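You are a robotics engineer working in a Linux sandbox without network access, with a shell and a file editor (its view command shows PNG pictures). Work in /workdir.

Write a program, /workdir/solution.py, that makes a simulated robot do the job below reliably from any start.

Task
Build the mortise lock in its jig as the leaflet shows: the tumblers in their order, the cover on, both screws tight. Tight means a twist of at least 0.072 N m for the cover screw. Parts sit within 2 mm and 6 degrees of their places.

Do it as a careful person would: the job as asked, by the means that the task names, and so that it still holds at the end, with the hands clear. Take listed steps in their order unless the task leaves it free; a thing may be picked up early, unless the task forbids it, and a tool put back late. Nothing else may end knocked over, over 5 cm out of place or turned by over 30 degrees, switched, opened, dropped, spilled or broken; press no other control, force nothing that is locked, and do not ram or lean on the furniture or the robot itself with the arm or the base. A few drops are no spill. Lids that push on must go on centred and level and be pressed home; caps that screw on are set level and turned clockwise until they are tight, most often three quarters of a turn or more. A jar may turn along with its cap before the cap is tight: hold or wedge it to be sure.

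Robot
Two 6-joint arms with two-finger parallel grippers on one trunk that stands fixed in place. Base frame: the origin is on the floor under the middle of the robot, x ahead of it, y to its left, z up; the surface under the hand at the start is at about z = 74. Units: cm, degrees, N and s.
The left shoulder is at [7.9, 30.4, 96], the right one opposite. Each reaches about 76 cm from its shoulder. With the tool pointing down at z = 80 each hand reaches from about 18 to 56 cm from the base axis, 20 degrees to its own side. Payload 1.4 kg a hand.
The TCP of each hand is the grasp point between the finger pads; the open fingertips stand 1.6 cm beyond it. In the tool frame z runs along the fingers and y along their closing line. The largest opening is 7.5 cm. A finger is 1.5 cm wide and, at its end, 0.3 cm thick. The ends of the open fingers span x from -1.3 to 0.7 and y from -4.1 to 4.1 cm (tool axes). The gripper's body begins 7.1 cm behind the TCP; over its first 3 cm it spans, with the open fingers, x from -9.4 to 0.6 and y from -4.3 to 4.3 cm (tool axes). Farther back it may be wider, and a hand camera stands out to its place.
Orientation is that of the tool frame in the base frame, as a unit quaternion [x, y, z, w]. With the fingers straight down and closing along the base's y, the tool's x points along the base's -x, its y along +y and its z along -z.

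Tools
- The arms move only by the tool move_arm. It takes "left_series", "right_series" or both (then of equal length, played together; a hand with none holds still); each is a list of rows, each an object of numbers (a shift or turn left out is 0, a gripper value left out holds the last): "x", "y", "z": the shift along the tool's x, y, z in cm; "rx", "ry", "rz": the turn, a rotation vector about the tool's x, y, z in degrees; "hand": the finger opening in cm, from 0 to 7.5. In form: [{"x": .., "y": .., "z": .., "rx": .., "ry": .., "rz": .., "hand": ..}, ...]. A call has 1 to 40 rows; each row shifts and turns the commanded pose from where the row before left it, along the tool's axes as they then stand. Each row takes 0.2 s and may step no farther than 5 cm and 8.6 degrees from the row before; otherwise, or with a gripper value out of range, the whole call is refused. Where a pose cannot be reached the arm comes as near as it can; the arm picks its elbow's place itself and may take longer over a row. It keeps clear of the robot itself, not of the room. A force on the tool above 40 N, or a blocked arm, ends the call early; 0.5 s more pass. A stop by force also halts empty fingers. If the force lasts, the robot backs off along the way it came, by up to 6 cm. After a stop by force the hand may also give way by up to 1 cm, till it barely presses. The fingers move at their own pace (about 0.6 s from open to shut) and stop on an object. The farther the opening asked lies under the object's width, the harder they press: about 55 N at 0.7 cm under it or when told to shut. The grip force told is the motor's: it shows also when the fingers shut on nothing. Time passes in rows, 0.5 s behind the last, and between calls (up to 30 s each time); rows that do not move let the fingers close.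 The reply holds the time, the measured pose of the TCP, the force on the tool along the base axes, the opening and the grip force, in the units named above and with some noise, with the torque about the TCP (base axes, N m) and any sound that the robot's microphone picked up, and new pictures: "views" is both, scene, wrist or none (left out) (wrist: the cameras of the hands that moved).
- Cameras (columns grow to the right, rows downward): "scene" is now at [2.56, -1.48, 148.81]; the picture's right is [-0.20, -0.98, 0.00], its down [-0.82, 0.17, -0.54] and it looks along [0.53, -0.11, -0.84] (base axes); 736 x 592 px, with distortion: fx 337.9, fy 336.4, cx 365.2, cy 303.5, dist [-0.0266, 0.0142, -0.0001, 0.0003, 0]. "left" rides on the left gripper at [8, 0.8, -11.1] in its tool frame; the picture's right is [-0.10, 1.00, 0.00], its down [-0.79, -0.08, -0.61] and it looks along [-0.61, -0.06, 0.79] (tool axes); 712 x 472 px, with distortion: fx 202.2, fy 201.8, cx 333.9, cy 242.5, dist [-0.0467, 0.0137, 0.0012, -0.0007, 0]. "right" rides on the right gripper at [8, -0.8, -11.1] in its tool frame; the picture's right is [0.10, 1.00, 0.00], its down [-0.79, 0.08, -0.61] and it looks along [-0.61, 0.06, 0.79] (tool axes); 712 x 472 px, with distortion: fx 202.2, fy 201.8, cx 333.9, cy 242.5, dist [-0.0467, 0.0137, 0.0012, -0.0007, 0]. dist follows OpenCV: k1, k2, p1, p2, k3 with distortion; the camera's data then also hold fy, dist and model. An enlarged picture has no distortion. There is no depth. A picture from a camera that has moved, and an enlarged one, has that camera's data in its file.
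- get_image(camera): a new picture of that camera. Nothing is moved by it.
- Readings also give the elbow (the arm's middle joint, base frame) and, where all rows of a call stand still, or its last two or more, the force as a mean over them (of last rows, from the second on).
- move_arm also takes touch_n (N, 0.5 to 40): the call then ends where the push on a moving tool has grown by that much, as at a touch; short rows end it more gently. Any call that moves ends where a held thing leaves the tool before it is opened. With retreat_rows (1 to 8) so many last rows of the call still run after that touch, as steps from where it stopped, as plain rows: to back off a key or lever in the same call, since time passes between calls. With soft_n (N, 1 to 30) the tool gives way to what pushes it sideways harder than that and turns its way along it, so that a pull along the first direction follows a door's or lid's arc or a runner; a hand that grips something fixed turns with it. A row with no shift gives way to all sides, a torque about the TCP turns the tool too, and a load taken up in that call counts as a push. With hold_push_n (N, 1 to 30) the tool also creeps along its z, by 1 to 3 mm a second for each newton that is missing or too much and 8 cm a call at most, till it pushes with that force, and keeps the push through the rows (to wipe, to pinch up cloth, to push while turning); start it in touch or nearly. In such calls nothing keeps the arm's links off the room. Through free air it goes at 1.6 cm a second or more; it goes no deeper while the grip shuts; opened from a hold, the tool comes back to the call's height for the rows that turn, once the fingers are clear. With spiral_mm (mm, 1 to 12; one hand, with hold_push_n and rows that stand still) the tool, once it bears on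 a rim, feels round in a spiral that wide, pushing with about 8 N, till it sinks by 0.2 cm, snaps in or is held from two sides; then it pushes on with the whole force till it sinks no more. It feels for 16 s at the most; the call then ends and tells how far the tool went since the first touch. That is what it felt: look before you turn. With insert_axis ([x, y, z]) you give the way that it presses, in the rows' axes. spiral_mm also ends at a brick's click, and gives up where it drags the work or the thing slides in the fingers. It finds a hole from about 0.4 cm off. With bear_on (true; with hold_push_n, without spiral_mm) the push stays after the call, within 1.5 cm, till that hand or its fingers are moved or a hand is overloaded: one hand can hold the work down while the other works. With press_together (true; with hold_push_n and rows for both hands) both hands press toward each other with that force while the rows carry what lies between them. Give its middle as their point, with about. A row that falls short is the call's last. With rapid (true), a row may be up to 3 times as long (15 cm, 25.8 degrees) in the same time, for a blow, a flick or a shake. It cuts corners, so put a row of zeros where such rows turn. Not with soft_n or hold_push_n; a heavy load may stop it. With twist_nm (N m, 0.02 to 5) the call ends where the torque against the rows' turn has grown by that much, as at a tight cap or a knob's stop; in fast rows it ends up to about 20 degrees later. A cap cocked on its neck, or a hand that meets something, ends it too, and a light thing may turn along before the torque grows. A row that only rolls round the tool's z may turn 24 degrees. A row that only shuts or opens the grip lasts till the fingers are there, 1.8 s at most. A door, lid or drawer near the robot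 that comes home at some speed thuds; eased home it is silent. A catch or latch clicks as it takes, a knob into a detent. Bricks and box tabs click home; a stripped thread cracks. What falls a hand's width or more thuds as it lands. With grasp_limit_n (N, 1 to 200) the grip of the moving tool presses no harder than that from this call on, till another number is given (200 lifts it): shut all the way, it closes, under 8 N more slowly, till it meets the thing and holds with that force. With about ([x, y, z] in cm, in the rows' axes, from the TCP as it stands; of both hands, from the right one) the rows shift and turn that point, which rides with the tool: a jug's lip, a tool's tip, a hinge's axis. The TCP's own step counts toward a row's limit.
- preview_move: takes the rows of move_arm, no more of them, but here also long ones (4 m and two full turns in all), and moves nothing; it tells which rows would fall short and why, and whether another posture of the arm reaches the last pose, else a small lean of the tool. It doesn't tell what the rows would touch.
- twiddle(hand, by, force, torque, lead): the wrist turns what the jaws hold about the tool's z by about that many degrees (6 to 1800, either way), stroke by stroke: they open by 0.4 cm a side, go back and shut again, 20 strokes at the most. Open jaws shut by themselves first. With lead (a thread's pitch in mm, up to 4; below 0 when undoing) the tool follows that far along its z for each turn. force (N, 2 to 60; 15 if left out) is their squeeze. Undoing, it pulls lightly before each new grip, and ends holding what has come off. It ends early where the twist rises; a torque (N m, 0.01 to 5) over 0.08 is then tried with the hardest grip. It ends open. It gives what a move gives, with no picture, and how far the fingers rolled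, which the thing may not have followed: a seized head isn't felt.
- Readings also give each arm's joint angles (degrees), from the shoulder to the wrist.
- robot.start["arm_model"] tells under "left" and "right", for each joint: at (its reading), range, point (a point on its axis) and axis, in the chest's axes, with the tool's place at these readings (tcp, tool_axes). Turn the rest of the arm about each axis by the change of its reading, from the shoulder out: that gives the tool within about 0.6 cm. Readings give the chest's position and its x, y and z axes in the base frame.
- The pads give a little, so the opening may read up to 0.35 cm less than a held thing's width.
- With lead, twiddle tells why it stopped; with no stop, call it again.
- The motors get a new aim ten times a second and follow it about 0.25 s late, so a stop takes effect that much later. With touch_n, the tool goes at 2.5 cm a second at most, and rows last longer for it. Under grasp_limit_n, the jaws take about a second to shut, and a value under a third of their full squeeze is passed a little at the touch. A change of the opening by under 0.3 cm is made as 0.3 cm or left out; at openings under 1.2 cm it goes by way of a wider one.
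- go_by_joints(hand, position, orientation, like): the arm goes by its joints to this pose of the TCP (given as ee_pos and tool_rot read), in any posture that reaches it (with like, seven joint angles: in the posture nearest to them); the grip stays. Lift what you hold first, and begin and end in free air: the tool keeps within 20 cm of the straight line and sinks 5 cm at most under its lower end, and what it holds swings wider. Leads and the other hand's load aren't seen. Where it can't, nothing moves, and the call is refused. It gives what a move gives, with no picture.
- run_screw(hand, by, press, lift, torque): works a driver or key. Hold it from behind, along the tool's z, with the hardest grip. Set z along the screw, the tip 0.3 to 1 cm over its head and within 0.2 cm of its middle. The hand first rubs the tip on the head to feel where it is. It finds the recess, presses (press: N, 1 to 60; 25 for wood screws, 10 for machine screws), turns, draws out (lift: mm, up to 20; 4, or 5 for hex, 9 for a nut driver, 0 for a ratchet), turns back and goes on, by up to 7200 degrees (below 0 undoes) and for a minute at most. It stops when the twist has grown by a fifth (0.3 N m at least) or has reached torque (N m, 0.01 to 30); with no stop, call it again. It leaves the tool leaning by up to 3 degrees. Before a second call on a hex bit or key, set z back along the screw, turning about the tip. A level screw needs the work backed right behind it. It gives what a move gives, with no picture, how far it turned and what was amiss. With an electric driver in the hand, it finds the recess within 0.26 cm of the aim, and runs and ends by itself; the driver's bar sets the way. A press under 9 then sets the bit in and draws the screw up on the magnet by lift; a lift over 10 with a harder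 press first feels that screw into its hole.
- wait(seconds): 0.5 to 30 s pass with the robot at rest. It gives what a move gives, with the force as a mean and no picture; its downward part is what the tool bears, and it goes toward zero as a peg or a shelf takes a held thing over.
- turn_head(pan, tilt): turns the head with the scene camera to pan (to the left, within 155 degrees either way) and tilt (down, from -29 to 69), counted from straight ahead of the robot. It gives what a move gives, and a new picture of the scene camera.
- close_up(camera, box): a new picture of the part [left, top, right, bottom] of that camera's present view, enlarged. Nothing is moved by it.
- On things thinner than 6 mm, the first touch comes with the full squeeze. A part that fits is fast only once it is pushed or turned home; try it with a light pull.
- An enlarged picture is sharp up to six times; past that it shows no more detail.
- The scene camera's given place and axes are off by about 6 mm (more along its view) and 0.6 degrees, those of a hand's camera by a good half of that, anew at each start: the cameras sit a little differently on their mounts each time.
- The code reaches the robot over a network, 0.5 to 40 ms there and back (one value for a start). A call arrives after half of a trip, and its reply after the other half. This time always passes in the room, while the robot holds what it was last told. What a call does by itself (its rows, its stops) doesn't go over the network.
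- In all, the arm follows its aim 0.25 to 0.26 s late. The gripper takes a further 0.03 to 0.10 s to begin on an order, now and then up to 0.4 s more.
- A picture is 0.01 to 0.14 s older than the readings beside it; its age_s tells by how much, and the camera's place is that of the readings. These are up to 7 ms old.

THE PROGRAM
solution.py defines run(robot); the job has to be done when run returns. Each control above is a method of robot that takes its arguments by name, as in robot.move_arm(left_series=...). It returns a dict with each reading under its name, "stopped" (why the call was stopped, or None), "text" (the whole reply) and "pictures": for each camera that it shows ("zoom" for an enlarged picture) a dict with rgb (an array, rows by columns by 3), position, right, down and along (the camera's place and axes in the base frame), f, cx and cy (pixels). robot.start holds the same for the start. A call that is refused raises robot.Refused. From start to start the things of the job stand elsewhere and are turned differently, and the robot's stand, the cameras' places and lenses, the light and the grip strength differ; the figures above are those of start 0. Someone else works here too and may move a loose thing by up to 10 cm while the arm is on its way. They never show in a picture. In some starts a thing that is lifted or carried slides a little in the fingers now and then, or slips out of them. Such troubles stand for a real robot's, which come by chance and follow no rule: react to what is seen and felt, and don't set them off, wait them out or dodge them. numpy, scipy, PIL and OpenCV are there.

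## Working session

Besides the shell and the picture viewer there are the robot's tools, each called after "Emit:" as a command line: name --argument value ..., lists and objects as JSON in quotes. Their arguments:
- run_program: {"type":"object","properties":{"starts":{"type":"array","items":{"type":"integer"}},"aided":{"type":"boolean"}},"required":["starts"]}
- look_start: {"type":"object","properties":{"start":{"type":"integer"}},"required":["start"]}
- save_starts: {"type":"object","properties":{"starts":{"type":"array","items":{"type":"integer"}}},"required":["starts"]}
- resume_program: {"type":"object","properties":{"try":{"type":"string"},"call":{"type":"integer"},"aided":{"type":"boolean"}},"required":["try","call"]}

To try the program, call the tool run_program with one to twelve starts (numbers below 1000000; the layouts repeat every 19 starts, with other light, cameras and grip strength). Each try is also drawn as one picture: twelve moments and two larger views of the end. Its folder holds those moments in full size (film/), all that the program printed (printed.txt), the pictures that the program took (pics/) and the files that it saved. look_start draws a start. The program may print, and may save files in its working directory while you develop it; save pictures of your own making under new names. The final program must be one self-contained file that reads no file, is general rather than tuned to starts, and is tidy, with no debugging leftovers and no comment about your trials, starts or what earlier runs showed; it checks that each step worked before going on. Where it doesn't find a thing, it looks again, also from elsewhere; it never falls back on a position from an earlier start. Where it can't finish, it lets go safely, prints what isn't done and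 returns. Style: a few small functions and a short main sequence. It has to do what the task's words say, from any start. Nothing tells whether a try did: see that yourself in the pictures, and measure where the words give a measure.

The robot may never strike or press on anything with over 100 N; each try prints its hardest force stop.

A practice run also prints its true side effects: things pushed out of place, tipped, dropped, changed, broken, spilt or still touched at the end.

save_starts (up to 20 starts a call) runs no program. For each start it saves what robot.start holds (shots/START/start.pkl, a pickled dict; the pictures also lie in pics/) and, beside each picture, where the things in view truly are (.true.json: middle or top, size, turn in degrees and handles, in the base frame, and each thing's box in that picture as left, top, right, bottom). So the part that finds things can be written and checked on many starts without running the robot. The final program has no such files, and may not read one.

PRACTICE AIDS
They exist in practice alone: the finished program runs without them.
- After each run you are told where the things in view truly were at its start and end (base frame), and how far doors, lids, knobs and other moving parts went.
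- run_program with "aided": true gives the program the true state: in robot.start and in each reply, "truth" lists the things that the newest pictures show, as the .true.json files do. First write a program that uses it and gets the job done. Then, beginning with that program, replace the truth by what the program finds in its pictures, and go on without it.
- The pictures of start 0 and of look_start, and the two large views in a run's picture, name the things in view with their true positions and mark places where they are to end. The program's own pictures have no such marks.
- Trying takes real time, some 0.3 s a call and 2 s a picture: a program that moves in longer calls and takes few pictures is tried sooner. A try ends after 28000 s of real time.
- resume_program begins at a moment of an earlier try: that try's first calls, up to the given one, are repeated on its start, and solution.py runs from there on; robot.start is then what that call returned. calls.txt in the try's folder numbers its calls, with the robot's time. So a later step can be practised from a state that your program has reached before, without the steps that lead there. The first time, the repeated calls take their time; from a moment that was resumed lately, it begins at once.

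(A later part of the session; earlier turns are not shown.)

```bash
cd /workdir/dev; cat v_kit.py v_cell.py
```

```text
# ---------------------------------------------------------------- the parts

ALONG, ACROSS, ANY = (0, 180), (90, 270), range(0, 360, 15)  # headings of the hand on a part
SPARE = 3  # grasps of this rank only serve to move a part about on the bench


class Part:
    """A part of the lock.

    seat is its pose in the lock, and entry how far above that it first meets what guides it in.
    """

    def __init__(self, name, shape, seat, entry, grips, bases=None, raised=0.0, same=(np.eye(4),), opening=1.0, drop=0.22):
        self.name, self.shape, self.seat, self.entry, self.grips = name, shape, seat, entry, grips
        self.bases, self.same = shape.bases if bases is None else np.array(bases, float), np.array(same)
        self.raised, self.opening, self.drop = raised, opening, drop
        self.level, self.squeeze = TABLE + 0.25 + 1.3 * (raised > 0), 200 if shape.radius > 8 else 30
        self.blur = 0.5 if shape is SPRING else 0.17 + 0.012 * shape.radius  # how far off its seat it may seem to be
        self.looks = SCREW_GLINT if shape is SCREW else shape
        self.pose = self.goal = None
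        self.done = self.tight = self.tumbled = False
        self.flops, self.decoys = [], []  # grasps that did not work out, and poses at which it was sought in vain

    @cached_property
    def grasps(self):
        """Tool poses on the part at which the fingers keep clear of the rest of it, their widths, and their ranks."""
        G, widths, ranks = map(np.array, zip(*self.grips))
        free = clearance([(self.shape, np.eye(4))], carry(G, gripper_balls(widths + 0.4)), 0.3) > 0.1
        return G[free], widths[free], ranks[free]

    @property
    def middle(self):
        return apply(self.pose, self.shape.middle)

    @property
    def upright(self):
        return np.argmax(self.bases @ -self.pose[2, :3]) == 0


def grips(*places, first=0):
    """Grasps at places (x, y, height of the fingertips, headings of the hand, width) on a part, ranked in this order.

    Those from the side and from below are spare ones, for a part that has tumbled.
    """
    tilts = [(tilt, 0.3 * np.cos(np.radians(tilt)) + 0.56 * abs(np.sin(np.radians(tilt))), 0) for tilt in range(-60, 61, 6)]
    tilts += [(tilt, 0.15, SPARE) for tilt in range(72, 289, 12)]
    return [(tool_pose((x, y, tip + rise), heading, tilt) @ inv(PINCH), width, max(rank, least))
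            for rank, (x, y, tip, headings, width) in enumerate(places, first)
            for heading, (tilt, rise, least) in product(headings, tilts)]


def hub_grips(width, *tips):
    return grips(*[(0, 0, tip, ANY, width) for tip in tips])


def screw_grips():
    """Grasps on a screw's head with its tip towards the hand's camera, and spare ones for a screw that lies."""
    return [(tool_pose((0, 0, 1.56), 0, tilt) @ shift(0.25, 0, -0.03) @ inv(PINCH), 0.92, 0) for tilt in range(42, 63, 2)] + [
        (turn(y=-80) @ shift(z=-0.03) @ G, width, rank)
        for G, width, rank in grips((1.3, 0, 0, ALONG, 0.92), (0.9, 0, 0, ACROSS, 1.8), first=SPARE)]


def driver_grips():
    return [(tool_pose((0, 0, -depth), 0, tilt), 4.2, 0) for depth, tilt in product((3.5, 5), range(0, 73, 3))]


def kit():
    """The parts in the leaflet's order."""
    return [
        Part('switch', SWITCH, shift(-1.2, -7.4), 0.4, grips((0, 0, 0.6, ALONG, 1.0), (0, 0, 0.6, ACROSS, 2.0))),
        Part('motor', MOTOR, shift(-2.7, 2.2), 0.4, grips((0.1, 0, 0.55, ALONG, 1.8), (0, 0, 0.55, ACROSS, 2.8))),
        Part('latch', LATCH, shift(-3.1, 5.8), 1.83, grips(*[(x, 0, 0.12, ALONG, 0.69) for x in (1.1, 1.6, 2.1)],
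                                                           (-1.2, 0, 0.3, ALONG, 2.4), (4.6, 0, 0.75, ACROSS, 0.39))),
        Part('spring', SPRING, shift(3.17, 5.8), 1.5, grips((0, 0, 0.42, ALONG, 1.2)) + grips((0, 0, 0.42, ACROSS, 2.8), first=SPARE),
             [(0, 0, -1), (1, 0, 0)], same=(np.eye(4), turn(z=180)), opening=0.4),
        Part('follower', FOLLOWER, shift(1, 1.6, -0.35) @ turn(z=2), 0.6, hub_grips(2.27, 1.0, 1.2), drop=0.35),
        Part('cam', CAM, shift(-2.4, -1), 1.6, hub_grips(1.6, 0.7, 0.85)),
        Part('rocker', ROCKER, shift(3.4, -1.2), 1.6, hub_grips(1.49, 0.7, 0.85)),
        Part('deadbolt', DEADBOLT, shift(-3.04, -4.6), 2.25,
             grips((-0.6, 0, 0.8, ALONG, 3.4), (-0.35, 0, 0.8, ALONG, 3.4), (-1.7, 0, 0.55, ACROSS, 3.4))),
        *[Part(name + ' tumbler', tumbler(neck, colour), shift(2.2, -4.6, z), 2.25 - z, grips((-3, 0, -0.12, ALONG, 2.2)),
               [(0, 0, -1)], raised=0.8, drop=min(0.65, 1.38 - z))
          for name, colour, neck, z in (('brass', 'gold', 0.35, 0.3), ('black', 'black', 0, 0.6), ('steel', 'steel', -0.35, 0.9))],
        Part('cover', COVER, shift(z=1.6), 0.65, grips((1, 1.6, 0.4, ANY, 2.68)), [(0, 0, -1)], raised=0.8),
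        *[Part(name + ' screw', SCREW, shift(x, y, 1.05), 0.75, screw_grips(), [(0.985, 0, -0.174)], same=turned(), drop=0.45)
          for name, (x, y) in zip(('left', 'right'), SCREW_HOLES)]]


# ---------------------------------------------------------------- the bench and getting about on it

class Cell:
    """The two arms and what is known of the bench. Places count from where the head saw the lock."""

    def __init__(self, robot):
        self.robot, self.arms, self.parts = robot, (Arm(robot, 'left'), Arm(robot, 'right')), kit()
        self.lock = self.leaflet = self.rack = self.top = None
        self.driver = Part('driver', DRIVER, shift(z=15.6), 6.65, driver_grips(), [(0, 0, -1)], opening=3.3)
        self.cover, self.screws, self.rests = self.parts[-3], self.parts[-2:], []
        self.arms[0].other, self.arms[1].other = self.arms[::-1]

    def things(self, but=None):
        """The placed shapes of all that stands on the bench."""
        placed = [(LOCK, self.lock), (LEAFLET, self.leaflet), (RACK, self.rack),
                  *[(p.shape, p.pose) for p in [*self.parts, self.driver] if p is not but]]
        return [(shape, T) for shape, T in placed if T is not None]

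    def seats(self, part):
        return self.lock @ part.seat @ part.same

    def over_lock(self, point):
        return (np.abs(apply(inv(self.lock), point)[:2]) < (6, 10)).all()

    def obstacles(self, but=None, ground=TABLE):
        return [(STAND, np.eye(4)), (TABLETOP, shift(z=min(ground, BOARD + 0.3))), *self.rests, *self.things(but)]

    def blockers(self, but=None):
        """All that may hide a part from a camera."""
        return [(shape, T) for shape, T in self.things(but) + self.arms[0].body() + self.arms[1].body()
                if but is None or T is not but.pose]


def room(cell, arm, q, others):
    """How clear of the bench's things, and with a wider berth of the other arm's shapes, the arm is at each q."""
    balls, berth = arm.balls(q), max(arm.berth, arm.other.berth)
    return np.minimum(clearance(cell.obstacles(), balls, 4.0), clearance(others, balls, berth + 4) - berth)


def exits(arm, q):
    """Ways out of a posture towards the tucked one, each with its cost and two stops."""
    inward, T = np.array([0, 1, 1, 1, 1, 0]), arm.tool(q)
    backed = arm.joints_for(np.array([shift(z=6) @ T, T @ shift(z=-9)]), q, 4.5)
    return [(cost + share, p, p + share * inward * (TUCKED - p))
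            for cost, p, shares in [(0, q, (0, 0.2, 0.5, 1)), *[(0.8, p, (0.3, 1)) for p in backed if np.isfinite(p).all()]]
            for share in shares]


def route(cell, arm, goal, others):
    """Stops that lead the arm to the goal, drawn in no more than the things in the way call for; or None.

    A load stays over the bench if there is a way for that.
    """
    second_best = None
    for (_, *out), (_, *back) in sorted(product(exits(arm, arm.q), exits(arm, goal)), key=lambda ways: ways[0][0] + ways[1][0]):
        stops = np.array([arm.q, *out, *back[::-1], goal])
        path = np.vstack([np.linspace(p, q, int(np.abs(q - p).max() / 3) + 2) for p, q in zip(stops, stops[1:])])
        tips = arm.tool(path)[:, :3, 3]
        overhang = arm.load and tips[:, 0].min() < min(tips[0, 0], tips[-1, 0], cell.lock[0, 3] - 19) - 1
        if overhang and second_best is not None:
            continue
        balls = arm.balls(path)
        gaps, apart = clearance(cell.obstacles(), balls, 3.0), clearance(others, balls, max(arm.berth, arm.other.berth) + 1.5)
        needed = np.min([gaps[k] - 0.3 + 0.1 * np.linalg.norm(tips - tips[k], axis=1) for k in (0, -1)], 0)
        if (gaps >= np.minimum(needed, 2.5)).all() and apart.min() > min(apart[0], apart[-1]) - 1:
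            if not overhang:
                return stops[1:]
            second_best = stops[1:]
    return second_best


def travel(cell, arm, goal, hand=None):
    """Take the arm to these joint angles; the other arm makes way if it has to."""
    other = arm.other
    if not np.isfinite(goal).all():
        raise Setback('the %s arm cannot reach there' % arm.side)
    stops = route(cell, arm, goal, other.body()) if room(cell, arm, goal, other.body()) > 0 else None
    if stops is None:
        away = route(cell, other, other.parked, arm.body())
        if away is not None:
            other.glide(*away)
        stops = route(cell, arm, goal, other.body())
    if stops is None:
        raise Setback('the %s arm finds no free way' % arm.side)
    arm.glide(*stops, hand=hand)
    if np.abs(arm.q - goal).max() > 3:
        arm.glide(goal)


def park(cell):
    for arm in cell.arms:
        if np.abs(arm.q - arm.parked).max() > 5:
            travel(cell, arm, arm.parked)


def viewpoints(cell, arm, point, distances, margin, others):
    """Joint angles at which the arm is clear of everything and its camera has the point in view beyond the fingers."""
    spots = np.array([apply(arm.eye, d * np.array([u, v, 1]) / norm([u, v, 1]))
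                      for u, v, d in product((-0.6, 0, 0.6), (-0.7, -0.35), distances)])
    T = np.array([tool_pose(point, yaw, tilt) for yaw, tilt in product(range(-150, 151, 20), range(-15, 61, 15))])
    q = arm.joints_for((T[:, None] @ np.array([shift(*-spot) for spot in spots])).reshape(-1, 4, 4))
    q = np.vstack([arm.q, q[np.isfinite(q).all(1)]])
    seen = apply(inv(arm.tool() @ arm.eye), point)
    good = np.r_[abs(seen[0]) < 0.8 * seen[2] and -0.85 < seen[1] / seen[2] < -0.25, np.ones(len(q) - 1, bool)]
    return q[good & (room(cell, arm, q, others) > margin)]


def find_fixtures(cell, masks):
    """Note where the survey shows the lock, which is screwed down, and the leaflet and the driver's rack, which are not."""
    for name, shape in ('lock', LOCK), ('leaflet', LEAFLET_FOOT), ('rack', RACK_BLOCK):
        if name != 'lock' or cell.lock is None:
            found = detect(cell.top, masks, shape, turned(most=60), TABLE, (1, 1, 0.01, 0.05, 0.05, 10))
            if found and found[0][0] > 0.8:
                setattr(cell, name, found[0][1])
        if getattr(cell, name) is None:
            raise Setback('the %s is not to be seen' % name)
    if not any(shape is DRIVER for arm in cell.arms for shape, _ in arm.load):
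        cell.driver.pose = cell.rack @ cell.driver.seat


def take_stock(cell):
    """Survey the bench with the head, and note where the fixtures and the loose parts are: the plain ones first."""
    park(cell)
    top = cell.top = survey(cell.robot)
    masks = on_table(top)
    find_fixtures(cell, masks)
    loose = sorted((p for p in cell.parts if not p.done), key=lambda p: -p.shape.radius)
    for part in loose:
        part.pose = None
    known = [*cell.things(), (OUT_OF_REACH, shift(z=TABLE))]
    for screws, (least, rim) in product((False, True), ((SURE, 8), (SURE - 0.15, 8), (LIKELY, 3))):
        free = without(top, masks, known, rim)
        if screws:
            cell.rests = white_rests(top, without(top, masks, known, 8))
            free = without(top, free, cell.rests, 4)
        for part in [p for p in loose if p.pose is None and (p.shape is SCREW) == screws]:
            found = sightings(top, free, part, part.level, part.tumbled or least == LIKELY)
            if found and found[0][0] > least:
                say('  stock',part.name,'%.2f'%found[0][0]) if least<SURE else 0 # DEBUG
                part.pose = found[0][1]
                free, masks = (without(top, m, [(part.shape, part.pose)]) for m in (free, masks))


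def view_of_lock(cell, arm, point, radius, reach=0.0):
    """A picture near the lock whose camera pose is set right by the lock in it, and how well the lock was found."""
    view, lock = arm.look(point, radius), [(LOCK, cell.lock), *[(COVER, cell.cover.pose)] * cell.cover.done]
    blockers = [(shape, T) for shape, T in cell.blockers() if shape not in dict(lock)]
    scope = dict(rolls=range(-6, 7, 2), zooms=np.arange(0.88, 1.13, 0.04)) if reach else {}
    M, quality = locate([view], lock, shift(*point), np.repeat([0.2 + reach / 2, 0.3 + reach], 3), blockers, reach + 0.6,
                        spread=4 + 2 * reach, **scope)
    view.pose = inv(M) @ view.pose
    return view, quality


def find_fingers(arm):
    """Correct the camera's place on the hand by how it sees the open fingers."""
    T = arm.tool()
    view = arm.look(T[:3, 3], 4.5)
    fits = [locate([view], arm.hand()[:2], T, np.full(6, 0.5), (), 1.0, spread=6, zooms=(zoom,)) for zoom in np.arange(0.91, 1.1, 0.03)]
    M, quality = max(fits, key=lambda f: f[1])
    if quality < 0.25:
        raise Setback('the %s camera does not see its fingers' % arm.side)
    arm.eye = inv(M @ T) @ view.pose


def calibrate(cell, arm):
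    """Learn the arm's errors from looks at the lock in postures as unlike as can be."""
    middle, other = cell.lock[:3, 3], arm.other
    q = viewpoints(cell, arm, middle, (23, 28), 3.9, other.body(other.parked))
    q = q[(arm.tool(q) @ arm.eye)[:, 2, 3] > middle[2] + 17]
    apart = -np.abs(q - np.median(q, 0)).sum(1)
    for k in range(9):
        goal = q[np.argmax(apart)]
        apart = np.minimum(apart if k else np.inf, np.linalg.norm((q - goal) * [3, 2, 2, 2, 1.5, 0.7], axis=1))
        travel(cell, arm, goal, hand=6)
        if k == 0:
            find_fingers(arm)
        view, quality = view_of_lock(cell, arm, middle, 12, 2 if arm.fixes else 6)
        if quality > 0.6:
            arm.learn(view.pose @ inv(arm.eye))
        if len(arm.fixes) == 7:
            return
    if len(arm.fixes) < 4:
        raise Setback('the %s camera does not find the lock' % arm.side)
```

```bash
cd /workdir/dev; cat v_hand.py
```

```text
# ---------------------------------------------------------------- picking up

HOVER = 3.5  # how high above a grasp the hand arrives and leaves
LEANS = [np.eye(4)] + [turn(z=a) @ turn(x=lean) @ turn(z=-a) for lean in (10, 20) for a in range(0, 360, 45)]


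def ease(cell, arm, part, poses, G, widths):
    """How roomy and easy grasps on a part at these poses are for the arm; -inf where they won't do."""
    ground = carry(poses, part.shape.points)[..., 2].min() - part.raised
    layout = (poses @ G).shape[:-2]
    tools, widths = (poses @ G).reshape(-1, 4, 4), np.broadcast_to(widths, layout).ravel()
    q, merit, i = np.full((len(tools), 6), np.nan), np.full(len(tools), -np.inf), tools[:, 2, 2] < -0.25
    if i.any():
        q[i] = arm.joints_for(tools[i])
    i = np.flatnonzero(np.isfinite(q).all(1))
    if len(i):
        high = arm.joints_for(shift(z=max(HOVER, part.entry + 1.2)) @ tools[i], q[i])
        balls, obstacles = arm.balls(q[i], widths[i], False), cell.obstacles(part, ground)
        thin = balls[0, :, 3] < 0.5
        fingers, rest = clearance(obstacles, balls[:, thin], 0.35), clearance(obstacles, balls[:, ~thin], 2.5)
        strain = sum((1 - np.minimum(p - arm.chain.low, arm.chain.high - p) / 12).clip(0).sum(1) for p in (q[i], high))
        strain += (75 - q[i, 2]).clip(0) / 12  # a stretched arm lands less surely
        merit[i] = np.where((fingers > -0.06) & (rest > 0) & np.isfinite(strain), 5 * fingers + 0.8 * rest - strain - 2 * tools[i, 2, 2], -np.inf)
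    return merit.reshape(layout)


def ease_of_taking(cell, arm, part):
    """ease for each grasp of a part where it lies: more if the hand already hovers over it, less if its like has failed."""
    G, widths, ranks = part.grasps

    def like(other):
        return np.abs(as_six(inv(other) @ G) / np.repeat([4, 14], 3)).max(1) < 1
    leaning = 0.6 * like(inv(part.pose) @ shift(z=-HOVER) @ arm.tool()) - 1.2 * sum(map(like, part.flops))
    return ease(cell, arm, part, part.pose, G, widths + part.opening) - 0.5 * ranks + leaning


def ease_of_seating(cell, arm, part):
    """ease for each grasp of a part at the seat that suits it best."""
    G, widths, ranks = part.grasps
    merit, i = np.full(len(G), -np.inf), ranks < SPARE
    merit[i] = ease(cell, arm, part, cell.seats(part)[:, None], G[i], widths[i] + 0.4).max(0)
    return merit


def choose_grasp(cell, part, goals, least=-np.inf, spare=False):
    """The best arm, grasp, width and goal for taking a part from where it lies to a goal of at least that ease; or None."""
    G, widths, ranks = part.grasps
    best, plan = -np.inf, None
    for arm in cell.arms:
        here = np.where(spare | (ranks < SPARE), ease_of_taking(cell, arm, part), -np.inf)
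        i = np.argsort(-here)[:min(np.isfinite(here).sum(), 4000 // len(goals))]
        there = ease(cell, arm, part, goals[:, None], G[i], widths[i] + 0.4) if len(i) else here[:1]
        merit = np.where(there > least, there + here[i], -np.inf) if len(i) else there
        if merit.max() > best:
            goal, k = np.unravel_index(merit.argmax(), merit.shape)
            best, plan = merit.max(), (arm, G[i[k]], widths[i[k]], goals[goal])
    return plan


def free_places(cell, part):
    """Poses in which a part would lie on the bare mat."""
    low, high = part.shape.corners.min(0), part.shape.corners.max(0)
    footprint = np.array([(*p, 0) for p in product(*np.linspace(low, high, 7).T[:2], (low[2], high[2]))])
    bare = cv2.distanceTransform(cv2.medianBlur(cell.top.colours['mat'].astype(np.uint8), 3), cv2.DIST_L2, 3)
    poses = np.array([shift(x, y) @ T for T in [lying(part.shape, turn(z=yaw) @ standing_on(part.bases[0]), 0, 0, TABLE) for yaw in range(0, 360, 20)]
                      for x, y in product(range(24, 60, 3), range(-66, 56, 3))])
    spots = carry(poses, footprint)
    pixels = cell.top.pixels(spots[..., :3]).clip(0, cell.top.size - 1).astype(int)
    even = bare[pixels[..., 1], pixels[..., 0]].min(1) > 2.2 * cell.top.scale(cell.lock[:3, 3])
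    return poses[even][clearance(cell.things(but=part), spots[even], 4.0) > 3]


def choose_relay(cell, part, least=-np.inf):
    """Like choose_grasp, with a goal on the bench from which the part can be taken to a seat."""
    G, widths, ranks = part.grasps
    chance = np.random.default_rng(0)
    places = chance.permutation(free_places(cell, part))[:400]
    onward = np.full(len(places), -np.inf)
    for arm in cell.arms:
        there = ease_of_seating(cell, arm, part)
        usable, there = np.flatnonzero(there > least + 0.2), 2 * there - ranks
        if len(usable) and len(places):
            i = chance.choice(usable, (len(places), 10))
            onward = np.maximum(onward, (there[i] + ease(cell, arm, part, places[:, None], G[i], widths[i] + part.opening)).max(1))
    order = np.argsort(-onward)[:np.isfinite(onward).sum()]
    return next(filter(None, (choose_grasp(cell, part, places[order[k:k + 15]], spare=True) for k in range(0, len(order), 15))), None)


def choose_righting(cell, part):
    """Like choose_grasp, for a part that has tumbled: a goal on the bench from which it tips onto a better base."""
    now, chance = -part.pose[2, :3], np.random.default_rng(len(part.flops))
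    spots = carry(free_places(cell, part), np.array([[*part.shape.middle, 0]]))[:, 0, :2]
    better = [base + lean * now for lean in (0.25, 0.5) for base in part.bases if base[2] < now[2] - 0.5 and base @ now > -0.5]
    for down in [*better, now] * (len(spots) > 0):
        goals = [lying(part.shape, turn(z=yaw) @ standing_on(down / norm(down)), *chance.choice(spots), TABLE) for yaw in range(0, 360, 6)]
        plan = choose_grasp(cell, part, np.array(goals), spare=True)
        if plan:
            return plan


def choose_move(cell, part):
    """The next move that brings a part towards a seat. A detour over the bench is worth it for an easier hold there."""
    if not part.upright:
        return choose_righting(cell, part)
    best = max(ease_of_seating(cell, arm, part).max() for arm in cell.arms)
    for least in best - 1.7, best - 3.2, -np.inf:
        plan = choose_grasp(cell, part, cell.seats(part), least) or choose_relay(cell, part, least)
        if plan:
            return plan


def refine(views, shape, T, frame, slack, blockers, reach=0.3, turns=(np.eye(4),)):
    """A shape's pose near T, or near a turn of it, that fits the views best; and how well it does."""
    M, quality = locate(views, [(shape, T)], frame, slack, blockers, reach, turns, 6)
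    return M @ T, quality


def best_guess(views, shape, guesses, slack, blockers, turns):
    """Like refine, from several poses: the one that accounts for the most edges wins."""
    fits = [refine(views, shape, T, shift(*apply(T, shape.middle)), slack, blockers, turns=turns) for T in guesses]
    return max(fits, default=(None, 0), key=lambda f: (f[1] - 0.45) * sum(len(visible_edges(v, [(shape, f[0])], blockers)[0]) for v in views))


def guess_by_colour(cell, view, part, point, radius, level):
    """The few likeliest poses of a part within radius of a point in a hand camera's view."""
    (x, y, _), r = point, radius + 2
    top = overhead([view], x - r, x + r, y - r, y + r, np.clip(150 / radius, 14, 35))
    masks = {name: mask & top.rgb.any(2) for name, mask in top.colours.items()}
    others = [*cell.arms[0].hand()[:2], *cell.arms[1].hand()[:2], *cell.things(but=part), *cell.rests * (part.shape is SCREW)]
    masks = without(top, masks, [(LOCK, cell.lock)], fade=not cell.over_lock(point))
    masks = without(top, masks, [(shape, T) for shape, T in others if shape is not LOCK and norm(T[:2, 3] - point[:2]) < r + 60])
    found = sightings(top, masks, part, level, part.tumbled)
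    if not part.tumbled and not (found and found[0][0] > SURE):
        found = sightings(top, masks, part, level, True)
    say('  guesses',['%.2f'%f[0] for f in found[:5]]) # DEBUG
    return [T for score, T in found[:4] if score > max(found[0][0] - 0.2, LIKELY)]


def spot_on_bench(cell, arm, part, point, reach):
    """A part's pose within reach of a point on the bench, and how well it fits."""
    view = arm.look(point, part.shape.radius + reach)
    guesses = guess_by_colour(cell, view, part, point, part.shape.radius + reach, part.level)
    if guesses and part.pose is not None and alike(part.shape, part.pose, guesses[0], 2, 181) and not alike(part.shape, part.pose, guesses[0], 2, 15):
        guesses.append(shift(*apply(guesses[0], part.shape.middle) - part.middle) @ part.pose)
    if part.shape in (SCREW, SPRING):  # the lean of a round thing cannot be told from one side
        return best_guess([view], part.looks, guesses[:1], (1, 1, 0.02, 0.5, 0.5, 10), arm.hand(), LEANS[:1])
    return best_guess([view], part.shape, guesses, (1, 1, 0.3, 6, 6, 10), arm.hand(), LEANS)


def spot_in_lock(cell, arm, part, point, reach):
    """A part's pose within reach of a point in the lock, as both cameras see it, and how well it fits."""
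    radius, level = part.shape.radius + reach, cell.lock[2, 3] + (1.8 if cell.cover.done else 0.5)
    post_observer(cell, arm, arm.q, point + box(-1, 1, -1, 1, 0, 1))
    views, blockers, slack = watch(cell, watchers(arm, part.shape), point, radius), cell.blockers(but=part), (1, 1, 1, 8, 8, 10)
    fallen = lying(part.shape, standing_on(part.bases[0]), *point[:2], level)
    guesses = [cell.seats(part)[0], refine(views, part.looks, fallen, shift(*point), slack, blockers, reach, turned()[::2])[0],
               *[part.pose] * (part.pose is not None), *guess_by_colour(cell, views[0], part, point, radius, level)]
    return best_guess(views, part.shape, guesses, slack, blockers, LEANS)


def spot(cell, arm, part, point, reach):
    """Look for a part within reach of a point. Notes its pose, and tells whether it is there."""
    T, quality = (spot_in_lock if cell.over_lock(point) else spot_on_bench)(cell, arm, part, point, reach)
    if quality > 0.5:
        part.pose = T
        part.tumbled |= not part.upright
        note_if_seated(cell, part)
    return quality > 0.5


def look_down_on(cell, point):
    """Bring the nearer hand's camera over a point; returns its arm, or None if there is no room."""
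    arm = cell.arms[int(point[1] < 0)]
    q = viewpoints(cell, arm, point, (20, 26), 2.0, arm.other.body(arm.other.parked))
    if len(q):
        sights = (arm.tool(q) @ arm.eye)[:, :3, 3] - point
        travel(cell, arm, q[np.argmin(np.linalg.norm(sights[:, :2], axis=1))], hand=7.5)
        return arm


def search_for(cell, part):
    """Look for a part with the head, then all over the bench with the hands."""
    take_stock(cell)
    for point in np.array([cell.lock[:3, 3], *product((21, 40, 58), range(-55, 46, 20), [BOARD])]):
        arm = part.pose is None and look_down_on(cell, point)
        if arm:
            spot(cell, arm, part, point, 11)
    if part.pose is None:
        raise Setback('the %s is not to be seen' % part.name)


def approach(cell, part, choose):
    """Bring a hand over a loose part, looking until the plan that choose makes for it is settled. Returns that plan."""
    seen, trouble = False, 'cannot be made out'
    for _ in range(5):
        plan = choose(cell, part)
        if plan:
            arm, G, width, _ = plan
            hover = shift(z=HOVER) @ part.pose @ G
            if seen and alike(PALM, hover, arm.tool(), 4, 20):
                return plan
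            travel(cell, arm, arm.joints_for(hover), hand=min(width + 4, 7.5))
        else:
            arm = not seen and look_down_on(cell, part.middle)
        seen = arm and any(spot(cell, arm, part, part.middle, reach) for reach in (2.5, 11))
        if part.done:
            return None
        if not seen:
            trouble = 'is not where it was' if arm else 'cannot be reached'
            break
    part.decoys, part.pose = part.decoys + [part.pose], None
    raise Setback('the %s %s' % (part.name, trouble))


def feel_for_screw(arm, part, G):
    """Touch the ground beside a screw, and put the screw on that level along the line on which it was seen."""
    head = apply(part.pose, [0, 0, 1.56])
    sight = head - (arm.tool() @ arm.eye)[:3, 3]
    arm.move(shift(z=1.0) @ part.pose @ G)
    arm.press(sink=1.9)
    ground = min(apply(T, shape.corners)[:, 2].min() for shape, T in arm.hand()[:2]) - 0.05
    say('  ground',ground,head[2]) # DEBUG
    part.pose = shift(*sight * (ground + 0.42 - head[2]) / sight[2]) @ part.pose
    arm.move(shift(z=1.6) @ part.pose @ G)


def grasp(cell, arm, part, G, width, goal):
    """Close on a part from above and lift it."""
    depth = 0.05
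    if part.shape is SCREW and not cell.over_lock(part.middle):
        feel_for_screw(arm, part, G)
        depth = -0.25
    arm.move(shift(z=1.6) @ part.pose @ G, hand=width + part.opening)
    arm.settle(shift(z=1.4) @ part.pose @ G, 0.1, 0.3)
    for _ in range(3):
        arm.move(shift(z=depth) @ part.pose @ G)
        if depth - 0.14 < (arm.tool() - part.pose @ G)[2, 3] < 0.19:
            break
    say('  at grasp',((arm.tool()-part.pose@G)@PINCH)[:3,3]) # DEBUG
    arm.grip(0, part.squeeze)
    if not max(width - 0.4, 0.15) < arm.width < width + 0.2:
        part.flops, part.decoys = part.flops + [G], part.decoys + [part.pose]
        arm.grip(max(width, arm.width) + part.opening)
        arm.lift(HOVER)
        raise Setback('the fingers did not close on the %s' % part.name)
    arm.load, part.pose, part.goal, part.level = [(part.shape, inv(G))], None, goal, TABLE + 0.25
    arm.lift(HOVER)
    check_load(cell, arm, part, [arm.look(*load_view(arm))], turns=(0, -10, 10))


def load_view(arm):
    """The middle of what an arm holds, and the radius that takes it in."""
    (shape, held), = arm.load
    return apply(arm.tool() @ held, shape.middle), shape.radius + 0.6


def check_load(cell, arm, part, views, turns=(0,)):
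    """Note how the part now sits in the fingers, and return its pose."""
    tool = arm.tool()
    leans = [turn(*tool[:3, 1] * angle) for angle in turns]
    blockers = [(shape, T) for shape, T in cell.blockers() if shape is not part.shape or T is part.pose]
    T, quality = refine(views, part.shape, tool @ arm.load[0][1], tool @ PINCH, (0.15, 0.05, 0.15, 2, 5, 3), blockers, 0.4, leans)
    if quality < 0.4 or arm.width < 0.2:
        raise Setback('the %s is not in the fingers' % part.name)
    arm.load = [(part.shape, inv(tool) @ T)]
    return T


# ---------------------------------------------------------------- putting in

def tool_for(arm, pose, height=0.0):
    """The tool pose that has the arm's load this high over a pose."""
    return shift(z=height) @ pose @ inv(arm.load[0][1])


def post_observer(cell, arm, q, marks, eye=None):
    """Bring the other camera to where it sees these points past the arm at q, from another side than eye or the arm's own."""
    other, point, body = arm.other, marks.mean(0), arm.body(q)
    options = viewpoints(cell, other, point, (17, 21, 26, 32), 1.0, body + arm.body())
    eyes = (other.tool(options) @ other.eye)[:, :3, 3]
    sights, own = eyes - point, ((arm.tool(q) @ arm.eye)[:3, 3] if eye is None else eye) - point
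    seen = np.mean([~np.any([shape.hides(apply(inv(T), eyes), apply(inv(T), mark)) for shape, T in body[:6] + cell.things()], 0)
                    for mark in marks], 0)
    distance = np.linalg.norm(sights, axis=1)
    worth = seen * np.linalg.norm(np.cross(sights, own), axis=1) * (0.3 + (sights[:, 2] / distance).clip(0, 0.65)) / distance ** 1.7
    for goal in options[np.argsort(-worth * np.where((options == other.q).all(1), 1.25, 1))]:
        if (goal == other.q).all():
            return
        stops = route(cell, other, goal, arm.body())
        if stops is not None:
            return other.glide(*stops, hand=7.5)
    raise Setback('the %s camera finds no place to watch from' % other.side)


def watch(cell, arms, point, radius):
    """What these arms' cameras see of a place in the lock."""
    views = []
    for arm in arms:
        view, quality = view_of_lock(cell, arm, point, max(radius, 3.8))
        if quality < 0.5:
            view, quality = view_of_lock(cell, arm, point, max(radius, 6), 2.5)
        if quality < 0.45:
            raise Setback('the %s camera has lost the lock' % arm.side)
        arm.nudge(view.pose @ inv(arm.eye))
        views.append(view)
    return views


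def watchers(arm, shape):
    """The arms whose cameras see both the lock and a thing at this arm's hand; the cover hides the lock from its own."""
    return [arm.other] if shape is COVER else [arm, arm.other]


def sight_load(cell, arm, part):
    return check_load(cell, arm, part, watch(cell, watchers(arm, part.shape), *load_view(arm)))


def seated(part, T, seat, height, angle):
    """Whether a part at T is over its seat, within this height of it and this angle."""
    miss = apply(T, part.shape.middle) - apply(seat, part.shape.middle)
    return norm(miss[:2]) < part.blur and -0.45 < miss[2] < height and norm(rotvec(T @ inv(seat))) < angle


def note_if_seated(cell, part):
    """Count a part that lies loose as done if its pose is that of its seat. A screw may still lean in its hole."""
    seat = min(cell.seats(part), key=lambda T: norm(rotvec(inv(T) @ part.pose)))
    if part.shape is SCREW:
        tip, head = apply(inv(seat) @ part.pose, [(0, 0, 0), RECESS])
        part.done = norm(tip[:2]) < 0.3 and norm(head[:2]) < 0.5 and -0.5 < tip[2] < 0.5
    else:
        part.done = seated(part, part.pose, seat, 0.22, 12 if part.shape is SPRING else 5.5)
    say('  noted',part.done,as_six(inv(seat)@part.pose)) # DEBUG
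    if part.done:
        part.pose = seat


def try_entry(cell, arm, part, seat):
    """One go at lining the held part up and pressing it in; where it hangs or lies off centre, it is pushed on sideways."""
    arm.settle(tool_for(arm, seat, part.entry), 0.15, 0.2, above=0.35)
    sight_load(cell, arm, part)
    arm.settle(tool_for(arm, seat, part.entry), 0.07, 0.17, above=0.35, tries=8)
    sink, height, way = (arm.tool() - tool_for(arm, seat, part.entry - 0.05))[2, 3], part.entry, np.zeros(2)
    for push in 0, 0.6, 1.2, 1.2:
        arm.press((tool_for(arm, seat, max(height - 0.6, 0)), (*way * push, -1)), (tool_for(arm, seat), (*way * push, -3.5)), sink=sink)
        T = sight_load(cell, arm, part)
        down, miss = seated(part, T, seat, part.drop, 10), (T - seat)[:3, 3]
        if down and norm((apply(T, part.shape.middle) - apply(seat, part.shape.middle))[:2]) < 0.6 * part.blur or norm(miss[:2]) > 0.7:
            break
        sink, height, way = 0, miss[2], -miss[:2] / norm(miss[:2])
    if not down:
        arm.move(tool_for(arm, seat, part.entry + 1.0))
    return down


def let_go(arm, part, opening):
    arm.follow([arm.q])
    arm.grip(arm.width + opening)
    part.pose, part.goal, arm.load = arm.tool() @ arm.load[0][1], None, []
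    arm.lift(HOVER)


def put_down(cell, arm, part, place):
    travel(cell, arm, arm.joints_for(tool_for(arm, place, HOVER), spare=3))
    arm.move(tool_for(arm, place, 0.5))
    arm.press((tool_for(arm, place), (0, 0, -1)), sink=0.7)
    let_go(arm, part, 1.5)
    part.flops = []


def set_aside(cell, arm, part):
    """Lay the held part on the nearest free place that suits the hand, or else just as it hangs."""
    places = free_places(cell, part)
    places = places[np.argsort(np.linalg.norm((places - arm.tool())[:, :3, 3], axis=1))[:1500]]
    hanging = [lying(part.shape, arm.tool() @ arm.load[0][1], *T[:2, 3], TABLE) for T in places[::5]]
    for poses in places, np.array(hanging):
        merit = ease(cell, arm, part, poses[:, None], inv(arm.load[0][1])[None], np.array([arm.width + 1.5]))[:, 0]
        if np.isfinite(merit).any():
            return put_down(cell, arm, part, poses[np.argmax(merit - np.arange(len(merit)) / 1000)])
    raise Setback('there is no place for the %s' % part.name)


def put_in(cell, arm, part, seat):
    """Line the held part up over its seat under both cameras, lower it in, let go and check that it sits."""
    high, low = (arm.joints_for(tool_for(arm, seat, part.entry + h), spare=3) for h in (2.5, 0.3))
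    travel(cell, arm, high)
    marks = part.shape.corners[np.linspace(0, len(part.shape.corners) - 1, 12).astype(int)]
    post_observer(cell, arm, low, np.vstack([apply(shift(z=h) @ seat, marks) for h in (0.1, part.entry + 0.3)]))
    sight_load(cell, arm, part)
    if not any(try_entry(cell, arm, part, seat) for _ in range(4)):
        part.goal = None
        raise Setback('the %s does not go in' % part.name)
    let_go(arm, part, 0.6)
    views = watch(cell, watchers(arm, part.shape), part.middle, part.shape.radius + 0.6)
    slack = (0.03, 0.2, 0.2, 0.5, 2, 3) if part.shape is SPRING else (0.2, 0.2, 0.2, 3, 3, 5)
    T, quality = refine(views, part.shape, seat, seat @ shift(*part.shape.middle), slack, cell.blockers(but=part))
    if quality > 0.4:
        part.pose = T
        note_if_seated(cell, part)
    if not part.done and not spot(cell, arm, part, part.middle, 2.5):
        part.pose = None
    if not part.done:
        raise Setback('the %s does not sit right' % part.name)
```

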